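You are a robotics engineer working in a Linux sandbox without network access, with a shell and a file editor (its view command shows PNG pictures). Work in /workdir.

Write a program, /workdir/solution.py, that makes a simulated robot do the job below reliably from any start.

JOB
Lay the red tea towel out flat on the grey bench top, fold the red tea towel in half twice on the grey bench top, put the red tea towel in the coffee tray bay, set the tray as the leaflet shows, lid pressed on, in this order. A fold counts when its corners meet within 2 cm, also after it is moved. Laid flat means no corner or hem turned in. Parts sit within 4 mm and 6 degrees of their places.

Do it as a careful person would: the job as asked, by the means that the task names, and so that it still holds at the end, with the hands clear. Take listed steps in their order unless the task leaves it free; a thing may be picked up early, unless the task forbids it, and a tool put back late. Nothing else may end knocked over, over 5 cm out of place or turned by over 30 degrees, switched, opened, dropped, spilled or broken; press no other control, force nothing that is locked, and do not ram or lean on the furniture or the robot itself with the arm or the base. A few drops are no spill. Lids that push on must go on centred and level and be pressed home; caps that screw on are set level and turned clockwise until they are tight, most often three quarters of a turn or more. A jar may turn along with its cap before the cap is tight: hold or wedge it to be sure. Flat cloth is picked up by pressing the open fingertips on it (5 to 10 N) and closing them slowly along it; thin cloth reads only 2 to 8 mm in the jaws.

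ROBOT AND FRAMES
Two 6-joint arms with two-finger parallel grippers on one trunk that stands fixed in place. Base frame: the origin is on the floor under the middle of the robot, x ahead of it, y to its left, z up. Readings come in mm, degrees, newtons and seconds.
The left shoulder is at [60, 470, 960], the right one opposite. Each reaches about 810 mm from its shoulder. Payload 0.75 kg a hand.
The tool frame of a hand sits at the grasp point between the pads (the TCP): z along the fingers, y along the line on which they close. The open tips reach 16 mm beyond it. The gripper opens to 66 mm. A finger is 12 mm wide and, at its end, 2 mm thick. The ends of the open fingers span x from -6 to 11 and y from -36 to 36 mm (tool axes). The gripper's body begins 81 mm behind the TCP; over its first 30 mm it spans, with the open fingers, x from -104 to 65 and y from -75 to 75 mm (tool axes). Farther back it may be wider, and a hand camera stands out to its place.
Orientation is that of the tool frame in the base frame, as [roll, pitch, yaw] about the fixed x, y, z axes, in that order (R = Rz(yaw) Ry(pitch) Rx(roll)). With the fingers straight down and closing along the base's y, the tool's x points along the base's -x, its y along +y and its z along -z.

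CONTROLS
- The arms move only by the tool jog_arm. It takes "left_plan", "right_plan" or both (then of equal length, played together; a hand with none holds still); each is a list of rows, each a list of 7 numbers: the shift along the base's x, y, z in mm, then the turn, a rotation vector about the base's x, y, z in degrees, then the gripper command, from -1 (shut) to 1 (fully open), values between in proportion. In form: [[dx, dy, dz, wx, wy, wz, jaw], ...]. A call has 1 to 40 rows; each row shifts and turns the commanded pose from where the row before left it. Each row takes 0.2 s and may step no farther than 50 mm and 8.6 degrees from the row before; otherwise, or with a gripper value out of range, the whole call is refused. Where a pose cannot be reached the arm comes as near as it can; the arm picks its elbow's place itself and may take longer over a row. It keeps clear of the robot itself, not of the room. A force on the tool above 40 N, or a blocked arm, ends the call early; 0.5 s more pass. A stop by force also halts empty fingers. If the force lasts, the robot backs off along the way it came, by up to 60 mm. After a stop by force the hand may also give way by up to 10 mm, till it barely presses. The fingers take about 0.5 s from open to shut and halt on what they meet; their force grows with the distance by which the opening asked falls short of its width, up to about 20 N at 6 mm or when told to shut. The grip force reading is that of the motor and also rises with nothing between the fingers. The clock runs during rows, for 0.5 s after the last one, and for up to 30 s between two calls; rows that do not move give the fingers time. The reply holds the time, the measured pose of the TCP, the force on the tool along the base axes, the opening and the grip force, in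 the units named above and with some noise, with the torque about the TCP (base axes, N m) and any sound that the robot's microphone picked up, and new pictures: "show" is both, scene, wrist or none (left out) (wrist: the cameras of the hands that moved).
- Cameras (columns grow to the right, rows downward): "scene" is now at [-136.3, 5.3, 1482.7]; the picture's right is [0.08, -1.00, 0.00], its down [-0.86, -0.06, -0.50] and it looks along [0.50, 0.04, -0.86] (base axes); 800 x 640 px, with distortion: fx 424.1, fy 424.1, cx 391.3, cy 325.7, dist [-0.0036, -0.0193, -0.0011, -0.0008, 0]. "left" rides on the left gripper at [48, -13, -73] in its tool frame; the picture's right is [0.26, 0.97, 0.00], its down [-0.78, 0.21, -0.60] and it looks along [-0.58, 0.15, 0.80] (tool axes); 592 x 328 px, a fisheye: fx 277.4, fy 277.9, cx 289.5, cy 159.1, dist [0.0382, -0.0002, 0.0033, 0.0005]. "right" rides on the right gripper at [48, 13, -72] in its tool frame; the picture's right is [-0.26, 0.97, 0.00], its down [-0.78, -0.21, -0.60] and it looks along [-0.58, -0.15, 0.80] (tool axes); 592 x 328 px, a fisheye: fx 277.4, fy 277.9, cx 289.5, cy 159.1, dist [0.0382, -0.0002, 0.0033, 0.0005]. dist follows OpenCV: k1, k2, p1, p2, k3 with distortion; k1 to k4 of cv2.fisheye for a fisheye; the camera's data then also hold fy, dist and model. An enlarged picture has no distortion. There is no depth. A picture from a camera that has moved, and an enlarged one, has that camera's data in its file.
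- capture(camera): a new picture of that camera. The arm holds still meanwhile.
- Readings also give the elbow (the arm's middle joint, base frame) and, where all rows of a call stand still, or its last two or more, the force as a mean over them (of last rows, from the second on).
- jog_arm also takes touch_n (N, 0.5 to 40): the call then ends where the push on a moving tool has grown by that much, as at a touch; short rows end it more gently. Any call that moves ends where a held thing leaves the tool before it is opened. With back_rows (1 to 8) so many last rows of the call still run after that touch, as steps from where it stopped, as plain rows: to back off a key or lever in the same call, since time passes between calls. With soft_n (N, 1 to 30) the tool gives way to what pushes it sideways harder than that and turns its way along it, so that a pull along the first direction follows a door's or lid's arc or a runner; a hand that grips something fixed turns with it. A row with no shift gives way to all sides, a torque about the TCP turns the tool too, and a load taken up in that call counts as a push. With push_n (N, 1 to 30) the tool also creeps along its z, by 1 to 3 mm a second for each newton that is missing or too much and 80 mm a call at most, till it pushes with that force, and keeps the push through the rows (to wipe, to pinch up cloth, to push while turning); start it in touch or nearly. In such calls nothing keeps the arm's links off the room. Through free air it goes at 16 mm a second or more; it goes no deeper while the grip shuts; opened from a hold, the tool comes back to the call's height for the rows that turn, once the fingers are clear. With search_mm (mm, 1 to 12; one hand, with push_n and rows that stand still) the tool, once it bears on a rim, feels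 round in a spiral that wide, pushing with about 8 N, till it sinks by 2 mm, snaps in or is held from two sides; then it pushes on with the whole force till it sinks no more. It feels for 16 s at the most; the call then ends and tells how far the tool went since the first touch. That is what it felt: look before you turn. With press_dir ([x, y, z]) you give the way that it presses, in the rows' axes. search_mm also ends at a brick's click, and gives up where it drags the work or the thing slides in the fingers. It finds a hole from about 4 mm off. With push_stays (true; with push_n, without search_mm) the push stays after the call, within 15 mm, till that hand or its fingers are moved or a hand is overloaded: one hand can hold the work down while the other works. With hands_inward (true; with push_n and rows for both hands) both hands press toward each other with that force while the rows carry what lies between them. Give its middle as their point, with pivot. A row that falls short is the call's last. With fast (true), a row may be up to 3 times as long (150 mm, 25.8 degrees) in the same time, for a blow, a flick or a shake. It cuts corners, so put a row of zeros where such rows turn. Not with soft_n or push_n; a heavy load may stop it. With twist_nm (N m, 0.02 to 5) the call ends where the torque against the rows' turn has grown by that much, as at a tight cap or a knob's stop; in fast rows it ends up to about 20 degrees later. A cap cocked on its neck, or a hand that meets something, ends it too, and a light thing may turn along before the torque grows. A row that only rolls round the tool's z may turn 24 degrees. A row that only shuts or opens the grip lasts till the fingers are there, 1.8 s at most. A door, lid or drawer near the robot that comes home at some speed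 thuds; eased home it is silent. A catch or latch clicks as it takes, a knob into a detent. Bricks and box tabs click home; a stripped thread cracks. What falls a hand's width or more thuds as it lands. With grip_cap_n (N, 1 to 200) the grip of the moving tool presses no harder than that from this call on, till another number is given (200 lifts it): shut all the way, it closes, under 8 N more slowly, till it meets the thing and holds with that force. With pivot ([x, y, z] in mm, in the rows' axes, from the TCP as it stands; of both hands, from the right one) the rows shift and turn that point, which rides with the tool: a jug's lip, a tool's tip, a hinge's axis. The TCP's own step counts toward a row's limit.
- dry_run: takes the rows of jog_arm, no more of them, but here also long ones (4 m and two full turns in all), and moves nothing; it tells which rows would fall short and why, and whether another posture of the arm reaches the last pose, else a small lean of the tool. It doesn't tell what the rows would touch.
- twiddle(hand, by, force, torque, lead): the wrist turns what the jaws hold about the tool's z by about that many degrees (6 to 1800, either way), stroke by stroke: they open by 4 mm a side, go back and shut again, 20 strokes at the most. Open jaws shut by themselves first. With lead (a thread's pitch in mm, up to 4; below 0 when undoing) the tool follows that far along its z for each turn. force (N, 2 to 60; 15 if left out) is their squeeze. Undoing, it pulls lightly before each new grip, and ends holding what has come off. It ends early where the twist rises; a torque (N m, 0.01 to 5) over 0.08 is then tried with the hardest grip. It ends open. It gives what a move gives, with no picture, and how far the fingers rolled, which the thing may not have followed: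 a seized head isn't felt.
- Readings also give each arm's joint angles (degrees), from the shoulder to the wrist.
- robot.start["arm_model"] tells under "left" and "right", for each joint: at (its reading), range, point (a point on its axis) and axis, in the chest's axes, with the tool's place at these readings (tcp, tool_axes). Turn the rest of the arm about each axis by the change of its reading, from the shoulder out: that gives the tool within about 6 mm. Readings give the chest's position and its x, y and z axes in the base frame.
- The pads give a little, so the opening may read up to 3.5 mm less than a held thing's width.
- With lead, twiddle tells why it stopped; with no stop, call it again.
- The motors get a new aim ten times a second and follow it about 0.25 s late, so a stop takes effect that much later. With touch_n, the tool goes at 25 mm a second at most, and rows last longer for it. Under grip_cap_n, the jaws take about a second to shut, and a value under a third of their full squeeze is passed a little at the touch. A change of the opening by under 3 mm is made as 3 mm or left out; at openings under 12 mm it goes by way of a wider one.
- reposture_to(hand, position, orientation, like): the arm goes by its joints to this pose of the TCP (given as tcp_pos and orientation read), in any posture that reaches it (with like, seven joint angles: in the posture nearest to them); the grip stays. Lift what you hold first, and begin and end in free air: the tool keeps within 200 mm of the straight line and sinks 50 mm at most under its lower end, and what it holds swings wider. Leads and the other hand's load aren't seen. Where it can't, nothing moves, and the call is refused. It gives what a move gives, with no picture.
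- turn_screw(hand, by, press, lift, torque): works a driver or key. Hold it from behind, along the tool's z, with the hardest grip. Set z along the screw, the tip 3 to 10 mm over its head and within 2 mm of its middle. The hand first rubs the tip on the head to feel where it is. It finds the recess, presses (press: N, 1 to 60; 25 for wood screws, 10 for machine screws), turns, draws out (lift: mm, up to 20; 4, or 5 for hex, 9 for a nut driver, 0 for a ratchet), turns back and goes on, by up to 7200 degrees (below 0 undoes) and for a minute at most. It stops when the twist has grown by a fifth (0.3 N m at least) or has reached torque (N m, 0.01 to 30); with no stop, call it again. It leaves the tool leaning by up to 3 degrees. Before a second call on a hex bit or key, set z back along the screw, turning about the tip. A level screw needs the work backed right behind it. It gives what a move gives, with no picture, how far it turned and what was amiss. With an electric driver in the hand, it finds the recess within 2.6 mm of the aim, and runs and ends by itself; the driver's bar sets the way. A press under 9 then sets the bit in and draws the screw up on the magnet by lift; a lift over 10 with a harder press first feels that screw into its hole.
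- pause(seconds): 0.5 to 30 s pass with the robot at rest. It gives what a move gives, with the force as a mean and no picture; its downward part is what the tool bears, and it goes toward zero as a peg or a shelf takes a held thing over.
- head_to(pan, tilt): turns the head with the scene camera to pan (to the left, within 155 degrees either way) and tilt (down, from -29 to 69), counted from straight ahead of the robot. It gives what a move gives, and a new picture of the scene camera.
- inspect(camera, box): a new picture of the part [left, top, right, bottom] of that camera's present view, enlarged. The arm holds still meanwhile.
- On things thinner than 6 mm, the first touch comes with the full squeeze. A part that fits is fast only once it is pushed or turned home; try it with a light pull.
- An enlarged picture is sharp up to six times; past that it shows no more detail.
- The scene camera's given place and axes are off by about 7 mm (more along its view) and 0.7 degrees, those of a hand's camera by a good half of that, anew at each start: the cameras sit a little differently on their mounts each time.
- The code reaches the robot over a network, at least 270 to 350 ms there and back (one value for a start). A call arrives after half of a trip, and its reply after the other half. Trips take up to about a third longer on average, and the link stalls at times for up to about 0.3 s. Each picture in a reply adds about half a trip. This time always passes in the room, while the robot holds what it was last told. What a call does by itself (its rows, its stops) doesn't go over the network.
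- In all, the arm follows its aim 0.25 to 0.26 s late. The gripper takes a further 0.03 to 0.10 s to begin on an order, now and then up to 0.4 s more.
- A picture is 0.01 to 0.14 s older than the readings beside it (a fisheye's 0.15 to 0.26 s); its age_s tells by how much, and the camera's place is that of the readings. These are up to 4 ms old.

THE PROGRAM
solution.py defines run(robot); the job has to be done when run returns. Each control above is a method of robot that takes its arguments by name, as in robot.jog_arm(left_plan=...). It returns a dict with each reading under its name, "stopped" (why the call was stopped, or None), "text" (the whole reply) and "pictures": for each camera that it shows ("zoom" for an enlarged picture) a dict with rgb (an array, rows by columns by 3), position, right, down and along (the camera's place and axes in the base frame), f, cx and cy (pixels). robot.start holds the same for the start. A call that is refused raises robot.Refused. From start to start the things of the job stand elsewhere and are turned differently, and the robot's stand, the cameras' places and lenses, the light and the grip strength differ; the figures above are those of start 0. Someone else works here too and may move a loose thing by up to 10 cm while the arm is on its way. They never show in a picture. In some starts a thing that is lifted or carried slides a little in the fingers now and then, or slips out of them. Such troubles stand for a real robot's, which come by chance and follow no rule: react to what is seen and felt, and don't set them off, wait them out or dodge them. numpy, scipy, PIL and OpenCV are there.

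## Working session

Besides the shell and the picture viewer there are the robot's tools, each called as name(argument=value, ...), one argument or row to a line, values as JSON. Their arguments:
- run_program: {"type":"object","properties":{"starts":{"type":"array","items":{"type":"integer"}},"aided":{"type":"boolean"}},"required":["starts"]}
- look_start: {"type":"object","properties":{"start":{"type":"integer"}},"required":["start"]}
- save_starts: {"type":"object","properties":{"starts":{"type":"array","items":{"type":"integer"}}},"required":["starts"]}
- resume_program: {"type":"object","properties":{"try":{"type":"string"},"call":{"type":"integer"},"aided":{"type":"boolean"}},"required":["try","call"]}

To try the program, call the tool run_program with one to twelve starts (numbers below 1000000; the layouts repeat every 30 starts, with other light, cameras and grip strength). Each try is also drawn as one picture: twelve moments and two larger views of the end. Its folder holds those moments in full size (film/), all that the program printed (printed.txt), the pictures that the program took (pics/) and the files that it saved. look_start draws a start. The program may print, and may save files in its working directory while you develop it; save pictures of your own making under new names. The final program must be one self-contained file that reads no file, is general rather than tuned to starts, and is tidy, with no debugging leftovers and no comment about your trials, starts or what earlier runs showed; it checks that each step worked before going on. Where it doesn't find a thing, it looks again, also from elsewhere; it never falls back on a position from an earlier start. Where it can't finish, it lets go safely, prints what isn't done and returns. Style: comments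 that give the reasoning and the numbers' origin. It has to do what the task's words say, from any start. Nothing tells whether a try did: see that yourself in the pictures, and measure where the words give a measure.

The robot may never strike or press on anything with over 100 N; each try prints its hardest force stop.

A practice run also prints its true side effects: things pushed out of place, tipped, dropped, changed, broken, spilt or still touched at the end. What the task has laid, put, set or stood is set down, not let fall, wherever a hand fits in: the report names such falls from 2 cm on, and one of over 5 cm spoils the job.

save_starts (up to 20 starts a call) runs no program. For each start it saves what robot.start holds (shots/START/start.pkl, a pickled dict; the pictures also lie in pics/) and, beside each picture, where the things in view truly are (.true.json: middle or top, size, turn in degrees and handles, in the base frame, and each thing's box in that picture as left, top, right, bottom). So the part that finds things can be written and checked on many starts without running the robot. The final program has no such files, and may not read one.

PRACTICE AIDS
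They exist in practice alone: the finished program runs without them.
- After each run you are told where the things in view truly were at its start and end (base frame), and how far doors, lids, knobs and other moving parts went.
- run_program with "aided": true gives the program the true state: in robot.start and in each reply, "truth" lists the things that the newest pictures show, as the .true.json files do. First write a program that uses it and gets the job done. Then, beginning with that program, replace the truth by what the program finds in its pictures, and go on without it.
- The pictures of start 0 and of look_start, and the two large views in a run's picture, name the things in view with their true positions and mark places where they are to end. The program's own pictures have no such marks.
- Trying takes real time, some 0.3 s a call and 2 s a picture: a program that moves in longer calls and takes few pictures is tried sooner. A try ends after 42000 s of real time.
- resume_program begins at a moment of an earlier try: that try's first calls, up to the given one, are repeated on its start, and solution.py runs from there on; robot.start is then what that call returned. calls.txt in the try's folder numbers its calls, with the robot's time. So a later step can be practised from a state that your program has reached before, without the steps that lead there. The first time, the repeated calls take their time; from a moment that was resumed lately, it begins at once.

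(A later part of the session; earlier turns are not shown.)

```bash
cd /workdir; cat dev/fold.py dev/main.py
```

```text
# ---------------------------------------------------------------------------
# Folding
# ---------------------------------------------------------------------------

# The corners have to meet within 20 mm. The head tells their distance to about 3 mm, and a hand from close by to 2.
# So the head only sorts out packets that are plainly askew, and the hand has the last word.
GAP, ROUGH_GAP = 18, 23
IN_BAY = BENCH + 11     # the height of the folded towel's layers in the tray


def far_corners(bot, hems, guess, ahead, width):
    """For each hand the corner on which it is to lay its own, and the heading of that end."""
    end, ahead = find_end(bot.zoom(at_height(guess - 50 * toward(ahead), BENCH), 150 + width / 2.5), guess, ahead, width)
    v = toward(ahead + 90)
    return {arm: Hem(end + arm.side * width / 2 * v, -arm.side * v, -toward(ahead), hem.along - 1, 24)
            for arm, hem in hems.items()}, ahead


def come_down(bot, pair, corners, ahead, lean, steps, reach=20):
    """Bring each hand toward its corner by steps of (mm short, height), aiming anew by its own camera between them."""
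    Rs = {arm: pair.pose(arm, at_height(corner.corner, BENCH + 22), ahead, lean)[1] for arm, corner in corners.items()}
    for k, (short, height) in enumerate(steps):
        if k:
            for arm, corner in corners.items():
                corner.align(arm.look(), reach)
            L('   aim',*[c.shift[:2] for c in corners.values()]) #D
        bot.move({arm: [(at_height(corner.grasp - short * toward(ahead), BENCH + height) - Rs[arm] @ TIPS, Rs[arm])]
                  for arm, corner in corners.items()}, step=9)
        keep(*corners)


def roll_crease(bot, corners, mapped, ahead):
    """Edge each hand forward until its end of the crease has rolled to the middle of the cloth.

    A hand holds more or less of the cloth, by 2 cm. The crease tells how much, since it moves on in jumps of 21 mm,
    and for a hold of the usual depth the last jump comes 37 mm short of the corner."""
    u, moving = toward(ahead), list(corners)
    middle = at_height(sum(corner.corner for corner in mapped.values()) / 2 - WIDTH / 2 * u, BENCH)
    o='' #D
    while moving:
        view = bot.zoom(middle, 270)
        for arm in list(moving):
            short = (corners[arm].grasp - arm.tips) @ u
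            o+=' %s%.0f:%d'%(arm.name[0],short,mapped[arm].to_crease(view)) #D
            if mapped[arm].to_crease(view) < WIDTH / 2 + 7 or short < 26:
                corners[arm].depth += np.clip(0.85 * (short - 37), -3, 29)
                moving.remove(arm)
        if moving and bot.rows({arm: [[*(2 * u), 0, 0, 0, arm.jaw]] * 3 for arm in moving})["stopped"]:
            raise Undone("the fold was hindered")
    L(_n[0],'  roll',o) #D


def let_down(bot, ahead):
    stroke_off(bot, 30, toward(ahead), [(14, 6), (34, 12), (40, 60)])


def first_fold(bot, site, sheet):
    """Turn the near long hem over onto the far one. Lifting it also draws the far one within reach."""
    pair, hems = take_near_hem(bot, site, sheet)
    L(_n[0],'HELD 1') #D
    foot = vec(max(285, site.edge + 25), site.middle, BENCH)
    pair.span += 0.7 * PULL     # the hands' splay adds the rest
    pair.go(*[(foot + vec(x, 0, z), 0, lean) for x, z, lean in ((45, 112, -15), (0, 130, -21), (18, 117, -28))], step=12)
    corners, ahead = far_corners(bot, hems, foot + 195 * AHEAD, 0, LENGTH)
    mapped = {arm: copy.copy(corner) for arm, corner in corners.items()}
    # The upper layer will take the inner way round the second fold and gain 1 cm at the right end, so it goes to the left.
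    corners[bot.right].along += 9
    corners[bot.left].along -= 7
    end = sum(corner.grasp for corner in corners.values()) / 2
    pair.go((at_height(end - 130 * toward(ahead), BENCH + 98), ahead, -35), step=12)
    pair.splay = 0
    come_down(bot, pair, corners, ahead, -35, [(102, 75), (80, 60)], 35)
    roll_crease(bot, corners, mapped, ahead)
    come_down(bot, pair, corners, ahead, -35, [(19, 60), (10, 42), (2, 25)])
    v=bot.zoom(at_height(foot+130*AHEAD,740),270); L('   lowB',*[m.to_crease(v) for m in mapped.values()]) #D
    let_down(bot, ahead)
    strip = Piece(site.towel(), ahead + 90)
    L('   beyond',*['%.0f'%((strip.corner(a.side,-1)-m.corner)@toward(ahead)) for a,m in mapped.items()]); pf(bot,'FOLD1'); uv(bot,strip.ahead,'  ') #D
    return strip


def end_grip(arm, ahead):
    """The hands lean apart, both with the camera on the left, to fit side by side at the strip's end."""
    return leaning(down(ahead + 90), -arm.side * toward(ahead + 90), 20 if arm.side > 0 else 28)


def strip_place(bot, site):
    """The near end and the heading with most room for the strip, which has to point between leaflet and tray."""
    leaflet = placed(line((0, -210, 0), (0, 210, 0), 3).reshape(-1, 3), site.leaflet)
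    tray = placed(line((-128, -185, 0), (128, -185, 0), 3).reshape(-1, 3), site.tray)

    def room(place):
        near, ahead = vec(*place[:2], 0), place[2]
        left, right = near + WIDTH / 4 * toward(ahead + 90), near - WIDTH / 4 * toward(ahead + 90)
        off = abs(local(np.vstack([leaflet, tray]), place)[:, :2] - (LENGTH / 2, 0)) - (LENGTH / 2, WIDTH / 4)
        gaps = (np.where(off.max(1) > 0, np.hypot(*off.clip(0).T), off.max(1)).min(), left[0] - site.edge, right[0] - 330,
                right[1] - (site.home[1] - 90), 590 - dist(left, bot.left.shoulder), 620 - dist(right, bot.right.shoulder))
        return min(*gaps, 35) - 0.25 * abs(ahead - 38) - 0.05 * dist(near, (345, 0))
    best = max(lattice(range(320, 421, 10), range(-70, 141, 10), range(25, 56, 5)), key=room)
    return vec(*best[:2], 0), best[2]


def slew(bot, site, strip):
    """Turn the strip on the bench until one end points at the robot, where both hands reach it."""
    near, ahead = strip_place(bot, site)
    middle = near + LENGTH / 2 * toward(ahead)

    def spot(arm, t):
        half = LENGTH / 2 - 40 + 3 * (t > 0)    # drawn apart a little, it stays smooth
        return strip.middle + t * (middle - strip.middle) + arm.side * half * toward(strip.ahead + t * (ahead - strip.ahead))
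    drag(bot, {arm: [spot(arm, t) for t in np.linspace(0, 1, 10)] for arm in (bot.left, bot.right)})
    return Piece(site.towel(), ahead)


def holds_two(arm):
    """Unloaded, one layer reads up to 2.3 mm in the jaws and two from 2.7 on. The pads give 0.013 mm for each newton."""
    return holding(arm) and arm.width + 0.013 * arm.bot.now[arm.name + "_grasp_force"] > 2.5


def scoop(arm, hem, R, entry):
    """Take a corner of two layers by its faces: a finger goes under where the hem is raised, and runs along it."""
    R = leaning(R, hem.inward, 45)

    def at(along, depth, z):
        return at_height(hem.corner + along * hem.leg + depth * hem.inward, z) - lower_finger(R), R
    for deeper in (0, 4):
        arm.move(*travel(arm, *at(20, -25, BENCH + 35)), width=FULL_WIDTH, step=45)
        arm.calibrate()
        hem.align(arm.look(), 32)
        arm.go(*at(20, -20, BENCH + 15), width=SCOOP_WIDTH, step=12)
        arm.rows(still(arm, 8), **pressing(3))
        floor = lower_tip(arm)[2]
        hem.align(arm.look(), 20, lambda p: floor)
        arm.move(at(25, -25, floor + 25), at(entry - 4, -20, floor + 25), at(entry - 2, -10, floor + 2), step=8)
        arm.go(*at(entry, 21 + deeper, floor + 2), step=6, **pressing(2))
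        # The corner creeps some 10 mm toward the finger as it rides up on it.
        arm.move(at(entry - 10, 23 + deeper, floor + 5), at(27 + deeper, 19 + deeper, floor + 4), step=5)
        shut_on_lower(arm)
        L(_n[0],'   scoop a%.0f w %.1f f %.0f'%(hem.along,arm.width,arm.bot.now['right_grasp_force'])) #D
        if holds_two(arm):
            return True
        arm.grip(SCOOP_WIDTH)
        arm.go(arm.p - 45 * arm.R[:, 2], step=12)
    return False


def take_strip_end(bot, site, strip):
    """The left hand pinches up the closed corner of the strip's near end, and the right one scoops up the open one."""
    left, right = arms = bot.left, bot.right
    for depth in (28, 32):
        hems = {arm: Hem(corner.point, -arm.side * strip.v, strip.u, 14, depth)
                for arm, corner in zip(arms, strip.spread.quad(strip.ahead))}
        hems[left].rise = 25
        pinch(bot, {left: hems[left]}, {left: end_grip(left, strip.ahead)}, thick=2)
        if scoop(right, hems[right], end_grip(right, strip.ahead), strip.width - 50):
            hems[left].along, hems[right].along = 20, 19    # how far beside the leaning fingers the edges come to lie
            return hems
        left.go(left.p - 10 * UP, step=8)
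        stroke_off(bot, 30, -strip.u, [(30, 3), (36, 50)])
        strip = Piece(site.towel(), strip.ahead)
        pf(bot,'AGAIN') #D
        if strip.gap(bot, [-1], LENGTH) > GAP + 2:
            break
    raise Undone("both layers of the strip's end could not be taken")


def second_fold(bot, site, strip):
    """Turn the strip's near end over onto its far one. Lifting it also draws the far one within reach."""
    left, right = arms = bot.left, bot.right
    hems, ahead, u = take_strip_end(bot, site, strip), strip.ahead, strip.u
    L(_n[0],'HELD 2') #D
    start = at_height((left.tips + right.tips) / 2, BENCH + 55)
    pair = Pair(bot, (left.tips - right.tips) @ strip.v + 4, {arm: end_grip(arm, 0) for arm in arms})
    bot.move({arm: arm.arc(*pair.pose(arm, start + arm.side * pair.span / 2 * strip.v, ahead, 0)) for arm in arms},
             step=10, twist=5)
    held(right,hems[right]) #D
    # The crease is to lie as near as the head still sees it, and as far right as the hand keeps off the crockery.
    crease = vec(max(300, site.edge + 70), max(site.home[1] - 120, -125), BENCH)
    lift = (15, 110, -7), (66, 175, -13), (30, 150, -18)
    pair.go(*[(crease - back * u + up * UP, ahead, lean) for back, up, lean in lift], step=12)
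    corners, ahead = far_corners(bot, hems, crease + LENGTH / 2 * u, ahead, strip.width)
    end, u = sum(corner.grasp for corner in corners.values()) / 2, toward(ahead)
    pair.go(*[(at_height(end - short * u, BENCH + height), ahead, -22) for short, height in ((175, 135), (135, 95))], step=11)
    come_down(bot, pair, corners, ahead, -22, [(100, 70), (80, 60)], 35)
    # A double crease rolls on smoothly, and the corner lands as far ahead as the hand's advance and height came to.
    come_down(bot, pair, corners, ahead, -22, [(64, 58), (47, 55), (32, 40), (20, 25)])
    bot.zoom(at_height(end-100*u,750),190); uv(bot,ahead,'  ') #D
    whole = holds_two(right)
    let_down(bot, ahead)
    packet = Piece(site.towel(), ahead)
    uv(bot,packet.ahead,'FOLD2 t=%d'%bot.clock) #D
    if not whole:
        raise Undone("a layer slipped in the second fold")
    return packet


# ---------------------------------------------------------------------------
# Into the bay
# ---------------------------------------------------------------------------

def sight_bay(bot, site):
    """Hold the empty hand over the bay and find where it truly is there."""
    arm, bay = bot.left, placed(BAY, site.tray)
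    sight, R = Sight(arm), down(site.tray[2] + 90)
    arm.move(*travel(arm, at_height(bay + vec(30, 0, 0), 850), R), width=FULL_WIDTH, step=45)
    for _ in range(3):
        sight.look(placed(np.concatenate([TRAY_EDGES, TRAY_FOOT]), site.tray), bay)
        if sight.sure:
            return sight.offset
    return np.zeros(3)


def shove(bot, site, packet):
    """Draw the packet by its closed corner to the tray's side. It swings round as it goes, to trail that corner."""
    site.see_tray()
    start = packet.corner(-1, 1) + 35 * packet.u - 32 * packet.v
    goal = flat(placed(vec(70, -305, 0), site.tray))    # this leaves 7 cm for a finger between that corner and the wall
    while goal[0] > 505 or dist(goal, bot.left.shoulder) > 565:     # as far as an upright pinch reaches
        goal -= 5 * toward(-10)
    bend = vec(start[0], 0.65 * start[1] + 0.35 * goal[1], 0)
    drag(bot, {bot.left: [*np.linspace(start, bend, 4)[:3], *np.linspace(bend, goal - vec(10, 50, 0), 6), goal]})
    return Piece(site.towel(), -65)


def tow_in(bot, site, packet):
    """Tow the packet over the rim by its closed corner. Hanging, it would fall open; trailing, its layers stay as they lie."""
    uv(bot,packet.ahead,'SHOVED') #D
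    arm, bay, along = bot.left, placed(BAY, site.tray) - flat(sight_bay(bot, site)), site.tray[2]
    hem = Hem(packet.corner(-1, 1), -packet.v, packet.u, 12, 29)
    pinch(bot, {arm: hem}, {arm: upright(arm, hem.spot, packet.u, side=packet.ahead + 90)}, thick=2.5, tries=5)
    L(_n[0],'HELD 3'); bot.call('capture',camera='scene'); uv(bot,packet.ahead,'  ') #D

    def over(x, y, z, spine):
        return reaching(arm, at_height(bay + about_z(along) @ vec(x, y, 0), BENCH + z), down(along + spine + 90))
    # The way runs along the far wall and then the left one, and the hand turns as the trailing packet does.
    x, y, _ = about_z(-along) @ (arm.tips - bay)
    arm.move(over(x, y + 30, 65, packet.ahead), over(85, -160, 65, -55), over(85, 0, 65, -53), step=14)
    arm.move(over(75, 50, 65, -49), over(40, 75, 65, -39), over(-30, 76, 55, -18), over(-60, 70, 42, -8),
             over(-81, 64, 32, 0), step=10)
    bot.zoom(bay,200); uv(bot,0,'  in') #D
    arm.go(*over(-78, 61, 24, 0), step=6)
    arm.grip(24)
    bot.call("pause", seconds=0.5)
    arm.go(arm.p + 60 * UP, step=10)
    park(bot, arm)


def in_bay(bot, site):
    """The packet as it lies in the bay. A corner that leans on the wall shows up to 12 mm beyond the bay's floor."""
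    site.see_tray()
    bay, along = placed(BAY, site.tray), site.tray[2]
    packet = Piece(Spread(bot.zoom(bay, 230), IN_BAY), along)
    uv(bot,packet.ahead,'BAY'); pf(bot,'BAYED'); L('   ends',*[((packet.corner(1, side) - bay) @ about_z(along))[:2] for side in (1, -1)]) #D
    if any((abs((packet.corner(1, side) - bay) @ about_z(along))[:2] > BAY_HALF + 12).any() for side in (1, -1)):
        raise Undone("the towel does not lie in the bay")
    return packet


def gap_from_close(bot, packet):
    """The head misses hems that face away from it, so the left hand looks at the open corner from the other side."""
    arm, u, v, side = bot.left, -packet.u, packet.v, packet.ahead - 52
    spot = at_height(packet.corner(1, -1) + 20 * (u + v), IN_BAY)
    in_sight = vec(-63, 16, 80)     # in tool axes, 19 cm along the camera's view
    R = leaning(down(side), toward(side), 18)
    R = reaching(arm, spot + R @ (TIPS - in_sight) + 15 * toward(arm.bearing(spot)), R)[1]
    arm.move(*travel(arm, spot - R @ in_sight, R), width=FULL_WIDTH, step=45)
    ring = Spread(arm.look(), IN_BAY).ring
    spot += np.clip(ring[np.argmin(ring @ (u + v))] + 20 * (u + v) - spot, -30, 30)
    arm.go(spot - R @ in_sight, R)
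    view = arm.zoom(spot, 170)
    park(bot, arm)
    return stagger(view, u, v, IN_BAY, reach=36, least=16)


def bring_tray_back(bot, site):
    """Each hand draws the tray as far as it reaches. It stops 12 mm short, for the finger between it and the board."""
    aim = goal = site.home[1] + 12
    for _ in range(5):
        arm = bot.left if site.tray[1] > 230 else bot.right
        site.pull_tray(arm, -1, 185 if arm is bot.left else aim)
        park(bot, arm)
        site.see_tray()
        if dist(site.tray, site.home) < 30:
            return
        if abs(site.tray[1] - goal) < 50:   # so much the hand is off its reading here
            aim += 0.7 * (goal - site.tray[1])
    if dist(site.tray, site.home) > 45:     # the job allows 50
        raise Undone("the tray would not slide back")
# ---------------------------------------------------------------------------
# The job
# ---------------------------------------------------------------------------

# One round from heap to bay takes about 700 s. Cloth never falls the same way twice, so a fresh round is worth a try.
PATIENCE = 6000


def check(bot, gap, limit, fault):
    """Once the time for fresh rounds is nearly spent, what is close to the limit has to do."""
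    if gap > limit + 3 * (bot.clock > PATIENCE - 1200):
        raise Undone("%s (%.0f mm)" % (fault, gap))


def stow_towel(bot, site):
    """Lay the towel flat, fold it twice and put it in the bay. Whatever comes out wrong is taken up and begun again."""
    holder = None
    for _ in range(40):
        if bot.clock > PATIENCE:
            break
        try:
            pair = shake_out(bot, site, holder)
            L(_n[0],'LONG HEM',bot.clock) #D
            strip = first_fold(bot, site, lay_flat(bot, site, pair))
            check(bot, strip.gap(bot, (1, -1), LENGTH), GAP, "the first fold is askew")
            packet = second_fold(bot, site, slew(bot, site, strip))
            check(bot, packet.gap(bot, [1], LENGTH / 2), ROUGH_GAP - 2, "the second fold is askew")
            tow_in(bot, site, shove(bot, site, packet))
            packet = in_bay(bot, site)
            check(bot, packet.gap(bot, [1], LENGTH / 2, IN_BAY), ROUGH_GAP, "the fold came apart on the way")
            check(bot, gap_from_close(bot, packet), GAP, "the corners do not meet")
            L(_n[0],'STOWED',bot.clock) #D
            return
        except (Undone, bot.robot.Refused, ValueError) as mishap:   # ValueError: a picture with nothing to measure in it
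            print("After %.0f s, %s. Starting the towel again." % (bot.clock, mishap))
            import traceback; L(_n[0],'UNDONE t=%d'%bot.clock,mishap,'' if isinstance(mishap,Undone) else traceback.format_exc()[-700:]) #D
            holder = one_hand(bot)
    raise Undone("the towel would not come out right")


def release(bot):
    """Set down whatever a hand still holds, and take both hands clear."""
    for arm in (bot.left, bot.right):
        if holding(arm):
            arm.go(*reaching(arm, at_height(arm.tips, BENCH + 45), arm.R), step=12, touch_n=15)
        let_go(bot, arm)


def run(robot):
    bot = Bot(robot)
    steps = [("lay the towel flat, fold it twice and put it in the bay", stow_towel),
             ("put the tray back", bring_tray_back), ("set the tray", set_tray)]
    try:
        site = Site(bot)
        while steps:
            steps[0][1](bot, site)
            steps.pop(0)
    except (Undone, robot.Refused) as mishap:
        print("Stopped: %s. Not done: %s." % (mishap, "; ".join(name for name, _ in steps)))
        release(bot)
```

```bash
cd /workdir; cat dev/crock.py dev/things.py
```

```text
# ---------------------------------------------------------------------------
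# Setting the tray
# ---------------------------------------------------------------------------

# How far below its top the fingertips reach on each shape, its width there, and the opening that clears it.
GRIPS = {CUP: (25, 53, 66), POT: (25, 50, 66), FLASK: (23, 38, 60), LID: (12, 18, 40)}
TRAY_VIEW = -18, 50     # the head's pan and tilt that take in tray, board and leaflet


def hand_balls(width):
    """Balls (x, y, z, radius) in tool axes that cover the fingers, the body, the camera and its housing."""
    fingers = [(4, side * (width / 2 + out), z, r) for side in (-1, 1)
               for out, z, r in ((1, 12, 4), (3, -4, 7), (7, -25, 11), (14, -50, 16))]
    return vec(*fingers, (0, 50, -100, 26), (0, -50, -100, 26), (52, 13, -78, 18), (-85, 0, -115, 32), (-45, 0, -110, 28))


def clearance(arm, p, R, width, items, leaflet):
    """The least gap between the hand and the crockery, the leaflet, or the robot's own platform and turntable."""
    balls = hand_balls(width)
    centres = p + balls[:, :3] @ R.T
    sheet = (centres - at_height(leaflet, BENCH)) @ about_z(leaflet[2])
    gaps = [np.maximum(centres[:, 0] - PLATFORM[0], centres[:, 2] - PLATFORM[1]),
            np.hypot(*(centres - arm.shoulder)[:, :2].T) - 125,
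            np.maximum(sheet @ np.cross(LEAFLET_SLOPE, vec(0, 1, 0)), abs(sheet[:, 1]) - 210)]
    for item in items:
        above = (centres - item.top) @ item.axis
        aside = np.linalg.norm(np.cross(centres - item.top, item.axis), axis=1) - item.shape.radius
        gaps.append(np.where(above > 0, np.hypot(above, aside.clip(0)), aside))
    return float((np.min(gaps, 0) - balls[:, 3]).min())


def grip_pose(item, side, lean):
    """The fingers on either side of a thing's top, leaning toward the camera's side so that it looks straight in."""
    R = turn(np.cross(UP, item.axis), item.tilt) @ leaning(down(side), toward(side), lean)
    half = GRIPS[item.shape][0] / 2
    return item.top - half * item.axis - R @ (TIPS - vec(0, 0, half)), R


def plan_grip(arm, item, goal, others, leaflet):
    """One lean for both taking and setting down, and the camera's side for each, leaving the most room."""
    def choices(thing, lean, width):
        for off in (-100, -80, -60, -40, -20, 20, 40, 60, 80, 100):
            side = arm.bearing(thing.top) + off
            p, R = grip_pose(thing, side, lean)
            if all(arm.reaches(p + shift, R) for shift in (25 * toward(side - off), 70 * UP)):
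                yield min(clearance(arm, p, R, width, others, leaflet), 9) - 0.01 * abs(off), side, off
    _, width, opening = GRIPS[item.shape]
    plans = [(take + put - 0.05 * abs(lean - 20) - (a * b < 0), lean, first, second)
             for lean in range(0, 41, 5) for puts in [list(choices(goal, lean, width + 9))]
             for take, first, a in choices(item, lean, opening) for put, second, b in puts]
    L('   plan',np.array(max(plans)) if plans else None) #D
    return max(plans)[1:] if plans else None


def take(arm, item, side, lean):
    """Grip a piece of crockery. Returns it in tool axes, or None if it was not there or not caught."""
    _, width, opening = GRIPS[item.shape]
    p, R = grip_pose(item, side, lean)
    high = 65 * item.axis + 10 * toward(side)
    arm.move(*travel(arm, p + high, R, 900), width=FULL_WIDTH, step=45)
    arm.calibrate()
    edges = Edges(arm.look())
    poses = item.pose + lattice(range(-39, 40, 3), range(-39, 40, 3), (-10, 0, 10), [0], [0])
    likely = peaks(item.shape.score(edges), poses, 5, 4, 2)
    first = max((Item(item.kind, pose).fitted(edges, [2, 2, 4, 3, 3], 1) for pose in likely), key=lambda found: found.score)
    L('   first %.2f'%first.score,first.pose-item.pose,arm.camera_error); show(edges.view,first) #D
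    if first.score < 0.25 or dist(first.top, item.top) > 35:
        return None
    # The hand's true lean is some degrees off its reading, so the thing seems to drift as the hand comes down.
    # Two looks measure that drift and tell where it will end.
    p, before = p + first.top - item.top, arm.p
    low = 27 if item.shape is LID else 33
    arm.settle(p + low * item.axis, R, within=2.5, step=12, width=opening)
    edges = Edges(arm.look())
    second = first.fitted(edges, [2.5, 2.5, 2.5, 3, 3], 3)
    L('   second %.2f'%second.score,second.pose-first.pose); show(edges.view,second) #D
    if second.score < 0.25:
        return None
    drift = np.clip(flat(second.top - first.top) / ((before - arm.p) @ item.axis), -0.1, 0.1)
    p = p + second.top - first.top + low * drift
    arm.settle(p + (low - 5) * item.axis, R, within=1.5, tries=2, step=8)
    if arm.go(p, R, step=6, touch_n=12)["stopped"] and arm.p[2] > p[2] + 6:
        arm.go(arm.p + 50 * UP, step=12)
        return None
    L('   at grip',arm.p-p) #D
    arm.grip(width + 4)
    arm.grip(0)
    st(arm,'gripped') #D
    if abs(arm.width - width) > 6:
        arm.grip(opening)
        arm.go(arm.p + 50 * UP, step=12)
        return None
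    return [(item.top - grip_pose(item, side, lean)[0]) @ R, item.axis @ R]


class Sight:
    """Where a hand truly is among the things that the scene camera has mapped."""

    def __init__(self, arm):
        self.arm, self.offset, self.twist = arm, np.zeros(3), np.eye(3)
        self.sure = False

    p = property(lambda self: self.arm.p + self.offset)
    R = property(lambda self: self.twist @ self.arm.R)

    def _true(self, view):
        view = copy.copy(view)
        view.position, view.axes = self.p + self.twist @ (view.position - self.arm.p), self.twist @ view.axes
        return view

    def look(self, curves, centre):
        """Take a picture, match mapped curves to it, and return it with the camera's true pose."""
        taken = self.arm.look()
        edges = Edges(self._true(taken))
        doubt = vec(2, 2, 2, 0.6, 0.6, 0.6) if self.sure else vec(10, 10, 7, 2.5, 2.5, 2.5)

        def score(errors, blur):
            spin = Rotation.from_rotvec(errors[:, 3:], degrees=True).as_matrix()
            moved = (curves - centre) @ spin.swapaxes(1, 2)[:, None] + centre + errors[:, None, None, :3]
            return edges.support(moved, blur) - 0.003 * ((errors / doubt) ** 2).sum(1)
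        reaches = (0.25, 0.5) if self.sure else (0.25, 0.5, 1, 1, 1.5)
        best = max((refine(score, np.zeros(6), doubt * reach, 2 if self.sure else 8 * reach) for reach in reaches),
                   key=lambda r: r[1])
        for _ in range(5):
            best = max(best, refine(score, best[0], np.minimum(doubt, (2, 2, 5, 2, 2, 0.7)), 2), key=lambda r: r[1])
        error, merit = best
        back = Rotation.from_rotvec(-error[3:], degrees=True).as_matrix()
        self.offset, self.twist = centre + back @ (self.p - centre - error[:3]) - self.arm.p, back @ self.twist
        self.sure, edges.view = merit > 0.19, self._true(taken)
        L('   sight %.2f'%merit,self.offset,rotation_vector(self.twist)) #D
        return edges

    def go(self, p, R, **how):
        self.arm.settle(p - self.offset, self.twist.T @ R, **how)


def lower(sight, foot, seat, entry):
    """Let a held piece down until it bears, and return how high its foot then is above the seat.

    Shoulder and elbow stick whenever they reverse, so they only ever go on down; the wrist steers."""
    arm, idle = sight.arm, 0.0
    for _ in range(30):
        error = seat - sight.p - sight.R @ foot
        height, before = -error[2], arm.p[2]
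        aside = 0.8 * flat(error) * (height > entry - 3)
        drop = 0 if height < entry + 7 and np.linalg.norm(aside) > 1 else 4
        lever = arm.R @ (foot + vec(0, 0, HAND))
        spin = np.cross(lever, aside) / (lever @ lever)
        arm.rows([[*(np.cross(spin, HAND * arm.R[:, 2]) - drop * UP), *np.degrees(spin), arm.jaw]] + still(arm, 1))
        sunk = before - arm.p[2]
        idle = 0 if sunk > 3 or height > entry + 5 else max(0, idle + drop - sunk)
        _t.append('%.0f:%.1f'%(height,np.linalg.norm(error[:2]))) #D
        if idle > (5 if height < 3.5 else 9 if height > entry - 2 else 14) or arm.force[2] > 18:
            break
    arm.slack[1], arm.strain[1] = 1, np.degrees(idle / dist(arm.p, arm.shoulder))
    return (sight.p + sight.R @ foot - seat)[2]


def put(bot, sight, held, goal, side, lean, tray, others):
    """Carry the held piece over its place, line it up by both cameras, and lower it in. False if it was lost."""
    arm, shape = sight.arm, goal.shape
    width = GRIPS[shape][1]
    p, R = grip_pose(goal, side, lean)
    over = p[2] + max([TRAY_RIM] + [other.top[2] for other in others]) + 16 - goal.foot[2]
    arm.move(*travel(arm, at_height(p, over), R, over), step=22, twist=6)
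    inside = [other for other in others if min(dist(ring, other.foot) for ring in placed(RINGS, tray)) < 10]
    free = [edges for ring, edges in zip(RINGS, RING_EDGES) if all(dist(placed(ring, tray), other.foot) > 30 for other in inside)]
    curves = np.concatenate([placed(np.concatenate([TRAY_WALLS, TRAY_FOOT, *free]), tray)]
                            + [other.shape.outline(other.pose[None], sight.p + 80 * UP)[0] for other in inside])
    entry = 7 if shape is LID else RING_TOP - TRAY_FLOOR
    top, axis = held
    for attempt in range(7):
        if arm.width < width - 8:
            L('LOST') #D
            return False
        edges = sight.look(curves, goal.foot)
        item = goal.moved(sight.p + sight.R @ top, sight.R @ axis)
        g=item.pose #D
        item = max((item.fitted(edges, reach * vec(2.5, 2.5, 2.5, 3, 3)) for reach in (1, 2.5)), key=lambda one: one.score)
        show(edges.view,item,curves); h=item #D
        if attempt:
            aside = item.fitted(Edges(bot.zoom(item.top - 20 * UP, 110)), [1.2, 1.2, 1.2, 2, 2], 3)
            item = Item(item.kind, (item.pose + aside.pose) / 2)
            L('   hand %.2f scene %.2f'%(h.score,aside.score),h.pose-g,aside.pose-h.pose); tr(bot,item,goal) #D
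        top, axis = (item.top - sight.p) @ sight.R, item.axis @ sight.R
        R = turn(np.cross(item.axis, UP), item.tilt) @ sight.R
        p = goal.top - R @ top
        if not attempt:
            sight.go(at_height(p, sight.p[2]), R, tries=1, step=12)
        if not attempt or item.tilt > 1.5 or dist(item.foot, goal.foot) > 4:
            sight.go(p + (entry + 16) * UP, R, within=3, tries=2, step=12)
        if attempt:
            height = lower(sight, top - shape.height * axis, goal.foot + 2.2 * (attempt > 2) * toward(90 * attempt), entry)
            L(_n[0],'  down %.1f'%height,' '.join(_t)); _t.clear(); #D
            if height < (5.5 if shape is LID else 5):
                break
            arm.move((arm.p + 28 * UP, None), (arm.p + 18 * UP, None), step=8)
            sight.sure = attempt % 2 == 1 or shape is LID
    arm.grip(width + 10)
    arm.go(arm.p + (30 if shape is LID else 60) * UP, step=12)
    return True


def press_lid(sight, goal):
    """Press the knob with the shut fingertips: 25 N seat any lid, and the joints' friction takes about 7 more."""
    arm, R = sight.arm, sight.R
    arm.grip(0)
    tip = min((vec(x, 0, TIP) for x in (0, 8)), key=lambda tip: (R @ tip)[2])
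    sight.go(goal.top - R @ tip + 14 * UP, R, within=3, tries=2, step=8)
    lower(sight, tip, goal.top, 2)
    L('   touch',' '.join(_t),arm.force); _t.clear() #D
    for _ in range(12):
        if not arm.load(-5 * UP + 0.8 * flat(goal.top - sight.p - sight.R @ tip)) or arm.force[2] > 33.5:
            break
    L('   press',sight.p+sight.R@tip-goal.top,arm.force) #D
    arm.move((arm.p, None), (arm.p + 50 * UP, None), step=12)


def stand_clear(arm):
    p = vec(300, 700 * arm.side, 1040)
    side = np.sign(wrap(heading(arm.R[:, 0]) - arm.bearing(arm.p)))
    arm.move(*travel(arm, p, down(arm.bearing(p) + 90 * side), 930), step=48, twist=8.4)


def find_tray(bot, near):
    """The tray's pose, or None. An empty tray scores about 0.7, and chance edges 0.2."""
    edges = Edges(bot.zoom(at_height(near, RING_TOP), 290))
    poses = near + lattice(range(-112, 113, 7), range(-112, 113, 7), range(-12, 13, 3))
    tray, merit = search(edges, TRAY_EDGES, poses, [4, 4, 1.5])
    L('   tray %.2f'%merit,tray) #D
    return tray if merit > 0.3 else None


def calibrate_scene(bot, tray):
    """Put the scene camera right along its view, where its error is largest, by the tray's known size."""
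    if tray is None:
        return None
    edges = Edges(bot.zoom(at_height(tray, RING_TOP), 260))
    ray = unit(at_height(tray, RING_TOP) - edges.view.position)

    def score(poses, blur):
        return edges.support(placed(TRAY_EDGES, poses[:, :3]) - poses[:, 3, None, None, None] * ray, blur)
    pose, merit = max((refine(score, [*tray, 0], [5, 5, 1, 12]) for _ in range(3)), key=lambda r: r[1])
    L('scene',pose,'%.2f'%merit) #D
    if merit < 0.4:
        return None
    bot.scene_error[:3] += pose[3] * ray @ edges.view.axes
    return pose[:3]


def place_of(kind, ring, tray):
    """A piece as it is to stand in a ring; the lid's plug goes 7.8 mm into the pot."""
    height = SHAPES[kind].height + (POT.height - 7.8) * (kind == "lid")
    return Item(kind, [*placed(RINGS[ring] + height * UP, tray), 0, 0])


def sweep(arm, site, kind, skip):
    """Look for a piece from above with the hand's camera, for when others hide it from the head."""
    found = []
    for spot in site.tray[:2] + vec((-90, -290), (110, -290), (110, -420), (-90, -420), (10, -350), (0, -110)):
        side = arm.bearing(spot) + 60
        R = leaning(down(side), toward(side), 36)
        arm.move(*travel(arm, at_height(spot, 900) - 48 * R[:, 0] + 72 * R[:, 2], R, 900), width=FULL_WIDTH, step=45)
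        found += [item for item in survey(arm.look(), site, spot, (150, 150), [kind], skip) if item.score > 0.35]
    return found


def move_piece(bot, sight, item, goal, others, tray, leaflet):
    """Move one piece to its place. Tells whether the hand got hold of it."""
    plan = plan_grip(sight.arm, item, goal, others, leaflet)
    held = plan and take(sight.arm, item, plan[1], plan[0])
    if held and put(bot, sight, held, goal, plan[2], plan[0], tray, others) and goal.shape is LID:
        press_lid(sight, goal)
    stand_clear(sight.arm)
    return bool(held)


def seen_near(bot, guess):
    """The piece that the head sees close to where one is expected, or None."""
    edges = Edges(bot.zoom(guess.top - 20 * UP, 110))
    found = guess.fitted(edges, [3, 3, 1.5, 4, 4], 4)
    L('   seen %.2f'%found.score,found.pose-guess.pose); show(edges.view,found) #D
    return found if found.score > 0.3 and looks_like(guess.kind, edges.view, found.top) else None


def sits(item, goal, eye):
    """Within the job's 4 mm and 6 degrees, less what the picture may be off. It says little about depth, so the
    line of sight is followed to the right height; a piece that stands on its ring is 10 mm too high."""
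    if item is None or item.tilt > 5 or item.top[2] > goal.top[2] + 8:
        return False
    return dist(eye + (item.top - eye) * (goal.top - eye)[2] / (item.top - eye)[2], goal.top) < 3.6


def set_piece(bot, site, sight, step, before):
    """Carry out one step of the leaflet, (kind, ring), until the head sees the piece in its place."""
    kind, item, vain = step[0], None, []
    for attempt in range(7):
        goal, done = place_of(*step, site.tray), [place_of(*earlier, site.tray) for earlier in before]
        middle, taken = site.tray[:2] + (20, -250), [piece.top for piece in done]
        view = bot.zoom(at_height(middle, 780), 300)
        loose = survey(view, site, middle, (290, 250), SHAPES, taken)
        L(_n[0],kind,'===== t=%d'%bot.clock,' '.join('%s%.2f'%(i.kind[:2],i.score) for i in loose)) #D
        if item is None:
            untried = survey(view, site, middle, (290, 250), [kind], taken + vain) if vain else loose
            item = min((one for one in untried if one.kind == kind),
                       key=lambda one: dist(one.top, goal.top) + 1000 * (one.score < 0.35), default=None)
            item = item and (seen_near(bot, item) or item)
        if item is None:
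            item = max(sweep(sight.arm, site, kind, taken + vain), key=lambda one: one.score, default=None)
            L('   SWEEP',item and (item.score,item.pose)) #D
        if item is None:
            vain = []
            stand_clear(sight.arm)
            continue
        sight.sure = kind == "lid" and attempt == 0     # the hand was there a moment ago with the pot
        others = [other for other in apart(loose, [item.top], 25) if other.score > 0.35] + done
        if not move_piece(bot, sight, item, goal, others, site.tray, site.leaflet):
            vain.append(item.top)
            L('   VAIN') #D
        site.tray = look_for(bot, "the tray", *TRAY_VIEW, lambda: find_tray(bot, site.tray))
        goal = place_of(*step, site.tray)
        item = seen_near(bot, goal)
        item and tr(bot,item,goal) #D
        if sits(item, goal, bot.scene.position):
            return
    raise Undone("the " + kind + " is not in its place")


def set_tray(bot, site):
    """The leaflet's steps fill the rings from the far end, with the lid straight after the pot."""
    stand_clear(bot.right)
    site.tray = look_for(bot, "the tray", *TRAY_VIEW, lambda: calibrate_scene(bot, find_tray(bot, site.tray)))
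    kinds = look_for(bot, "the leaflet's plan", *TRAY_VIEW, site.read_plan)
    steps = [(kind, ring) for ring, kind in enumerate(kinds)]
    steps.insert(kinds.index("sugar pot") + 1, ("lid", kinds.index("sugar pot")))
    sight = Sight(bot.right)
    for count, step in enumerate(steps):
        set_piece(bot, site, sight, step, steps[:count])
    L('ALL DONE',bot.clock) #D
    [seen_near(bot,place_of(*s,site.tray)) for s in steps] #D
# ---------------------------------------------------------------------------
# Finding the tray, the leaflet and the crockery
# ---------------------------------------------------------------------------

BENCH = 740.0
PLATFORM = 200, 835     # the front edge and the top of what the robot stands on
# The tray in its own axes (x across it, y toward the bay), measured in enlarged pictures.
TRAY_FLOOR, TRAY_RIM, RING_TOP = 745.5, 770.0, 756.0
RINGS = vec(*[(x, y, TRAY_FLOOR) for x in (77.4, 0, -77.4) for y in (-56, -134)])
BAY, BAY_HALF = vec(0, 84, TRAY_FLOOR), vec(123, 96)
TRAY_WALLS = np.concatenate([box(-128, -185, 128, 185, TRAY_RIM, 3), box(-123, -180, 123, 180, TRAY_RIM, 3),
                             *[line((-120, y, 766), (120, y, 766), 2) for y in (-12, -18)]])
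TRAY_FOOT = np.concatenate([box(-123, -180, 123, 180, TRAY_FLOOR, 3),
                            *[line((-120, y, TRAY_FLOOR), (120, y, TRAY_FLOOR), 2) for y in (-12, -18)]])
RING_EDGES = np.array([np.concatenate([circle(at_height(ring, RING_TOP), r) for r in (25.3, 30.6)]) for ring in RINGS])
TRAY_EDGES = np.concatenate([TRAY_WALLS, *RING_EDGES])
# The leaflet is 420 by 300 mm and leans back by 29 degrees. Its plan of the tray is drawn at 0.245 of life size.
LEAFLET_SLOPE = axis_of(vec(28.8, 0))
SHAPES = {"blue cup": CUP, "white cup": CUP, "sugar pot": POT, "milk flask": FLASK, "lid": LID}
FOR_RINGS = ["sugar pot", "milk flask", "blue cup", "blue cup", "white cup", "white cup"]


def standing(edges, curves):
    return lambda poses, blur: edges.support(placed(curves, poses), blur)


def search(edges, curves, poses, spread):
    """The best pose of a standing thing, and its score."""
    starts = peaks(standing(edges, curves[::2]), poses, 20, 4, 4)
    return max((refine(standing(edges, curves), start, spread) for start in starts), key=lambda r: r[1])


def on_leaflet(points):
    return BENCH * UP + points[..., :1] * LEAFLET_SLOPE + points[..., 1:2] * vec(0, 1, 0)


def on_plan(points):
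    return on_leaflet(vec(66, -151.5, 0) + 0.245 * points)


LEAFLET_EDGES = np.concatenate([on_leaflet(box(0, -209, 301, 209, 0, 4)), on_leaflet(box(7, -200, 271, 200, 0, 2)),
                                on_plan(box(-128, -185, 128, 185, 0, 2))])


def colours(view, points):
    """The picture's colours at some points, as fractions of the grey of bench and paper."""
    image = cv2.GaussianBlur(view.rgb.astype(np.float32), (0, 0), 2) + 1
    pixels = image[::4, ::4].reshape(-1, 3)
    paleness = pixels.min(1)
    grey = np.median(pixels[paleness > np.percentile(paleness, 75)], 0)
    u, v = np.moveaxis(np.clip(view.pixel(points), 0, vec(*image.shape[1::-1]) - 1).astype(int), -1, 0)
    return image[v, u] / grey


def looks_like(kind, view, tops):
    """Whether the colour just inside a vessel's mouth, or on the lid's knob, suits a kind of thing."""
    across = unit(np.cross(UP, np.reshape(tops, (-1, 3)).mean(0) - view.position))
    aside = {CUP: 18, POT: 18, FLASK: 9, LID: 4}[SHAPES[kind]] * across
    seen = colours(view, np.stack([tops + aside, tops - aside]))
    r, g, b = np.moveaxis(seen.min(0) if kind == "milk flask" else seen.mean(0), -1, 0)
    plain = (b < 1.5 * r) & (r < 1.35 * b)
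    return {"blue cup": b >= 1.5 * r, "white cup": plain & (g > 0.42), "sugar pot": plain & (g <= 0.42),
            "milk flask": (b < 0.5 * g) & (r < 1.45 * g), "lid": (r > 1.25 * b) & (b > 0.45 * g)}[kind]


def read_leaflet(view, leaflet):
    """What the plan shows in each ring, or None. Taking the best match for all six at once allows for one being hidden."""
    plan = np.concatenate([on_plan(box(-128, -185, 128, 185, 0, 2)), *[on_plan(circle(ring, 23)) for ring in RINGS]])
    pose = refine(standing(Edges(view), plan), leaflet, [3, 3, 0.3])[0]
    seen = np.log(colours(view, placed(on_plan(RINGS), pose)))
    printed = {"sugar pot": (0.57, 0.43, 0.29), "milk flask": (0.59, 0.48, 0.24),
               "blue cup": (0.22, 0.27, 0.42), "white cup": (0.72, 0.7, 0.65)}
    cost = np.array([[min(np.linalg.norm(c - np.log(printed[kind])), 0.8) for c in seen] for kind in FOR_RINGS])
    kinds, rings = linear_sum_assignment(cost)
    L('   plan cost',cost[kinds,rings]*10) #D
    return [FOR_RINGS[k] for k in np.argsort(rings)] if (cost[kinds, rings] > 0.45).sum() <= 1 else None


class Item:
    """A piece of crockery: the middle of its top and the direction of its axis."""

    def __init__(self, kind, pose, score=0.0):
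        self.kind, self.shape, self.pose, self.score = kind, SHAPES[kind], np.asarray(pose, float), score
        self.top, self.axis = self.pose[:3], axis_of(self.pose[3:])
        self.foot = self.top - self.shape.height * self.axis
        self.tilt = float(np.linalg.norm(self.pose[3:]))

    def fitted(self, edges, spread, tries=2):
        return Item(self.kind, *max((refine(self.shape.score(edges), self.pose, spread) for _ in range(tries)),
                                    key=lambda r: r[1]))

    def moved(self, top, axis):
        return Item(self.kind, [*top, *tilt_of(axis)], self.score)


def survey(view, site, middle, half, kinds, skip):
    """The pieces of crockery that stand or lean within a rectangle on the bench, other than at the spots to skip."""
    edges = Edges(view)
    spots = lattice(*[np.arange(m - h, m + h, 4) for m, h in zip(middle, half)], [TRAY_FLOOR])
    behind, beside, _ = local(spots, site.leaflet).T
    spots = spots[(spots[:, 0] > site.edge) & ((behind < -10) | (abs(beside) > 230))]   # its pictures would pass for crockery
    for spot in skip:
        spots = spots[np.hypot(*(spots - spot)[:, :2].T) > 20]

    def handicap(kind, poses):
        """An empty ring scores up to 0.45 as a lid, and the lid itself 0.37 or more."""
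        return 0.18 * (kind == "lid") * (abs(local(poses[..., :3], site.tray)[..., :2]) < (140, 195)).all(-1)
    tilts = [vec(0, 0)] + [18 * toward(a)[:2] for a in range(0, 360, 45)]
    found = []
    for kind in kinds:
        tops, score = spots + SHAPES[kind].height * UP, SHAPES[kind].score(edges)
        tops = tops[looks_like(kind, view, tops)]
        if len(tops):
            poses = np.vstack([np.column_stack([tops, np.tile(tilt, (len(tops), 1))]) for tilt in tilts])
            for pose in peaks(lambda poses, blur: score(poses, blur) - handicap(kind, poses), poses, 12, 8, 2):
                found.append(Item(kind, pose).fitted(edges, [3, 3, 3, 6, 6], 1))
                found[-1].score -= handicap(kind, found[-1].pose)
    items = []
    for item in sorted(apart(found, skip, 20), key=lambda item: -item.score):
        taken = [other for other in items if other.kind == item.kind]
        if (item.score > 0.28 and item.tilt < 38 and len(taken) < max(1, FOR_RINGS.count(item.kind))
                and apart([item], [other.top for other in items], 25) and looks_like(item.kind, view, item.top)):
            items.append(item)
    return items


def apart(items, spots, by):
    return [item for item in items if all(dist(item.top, spot) > by for spot in spots)]
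```

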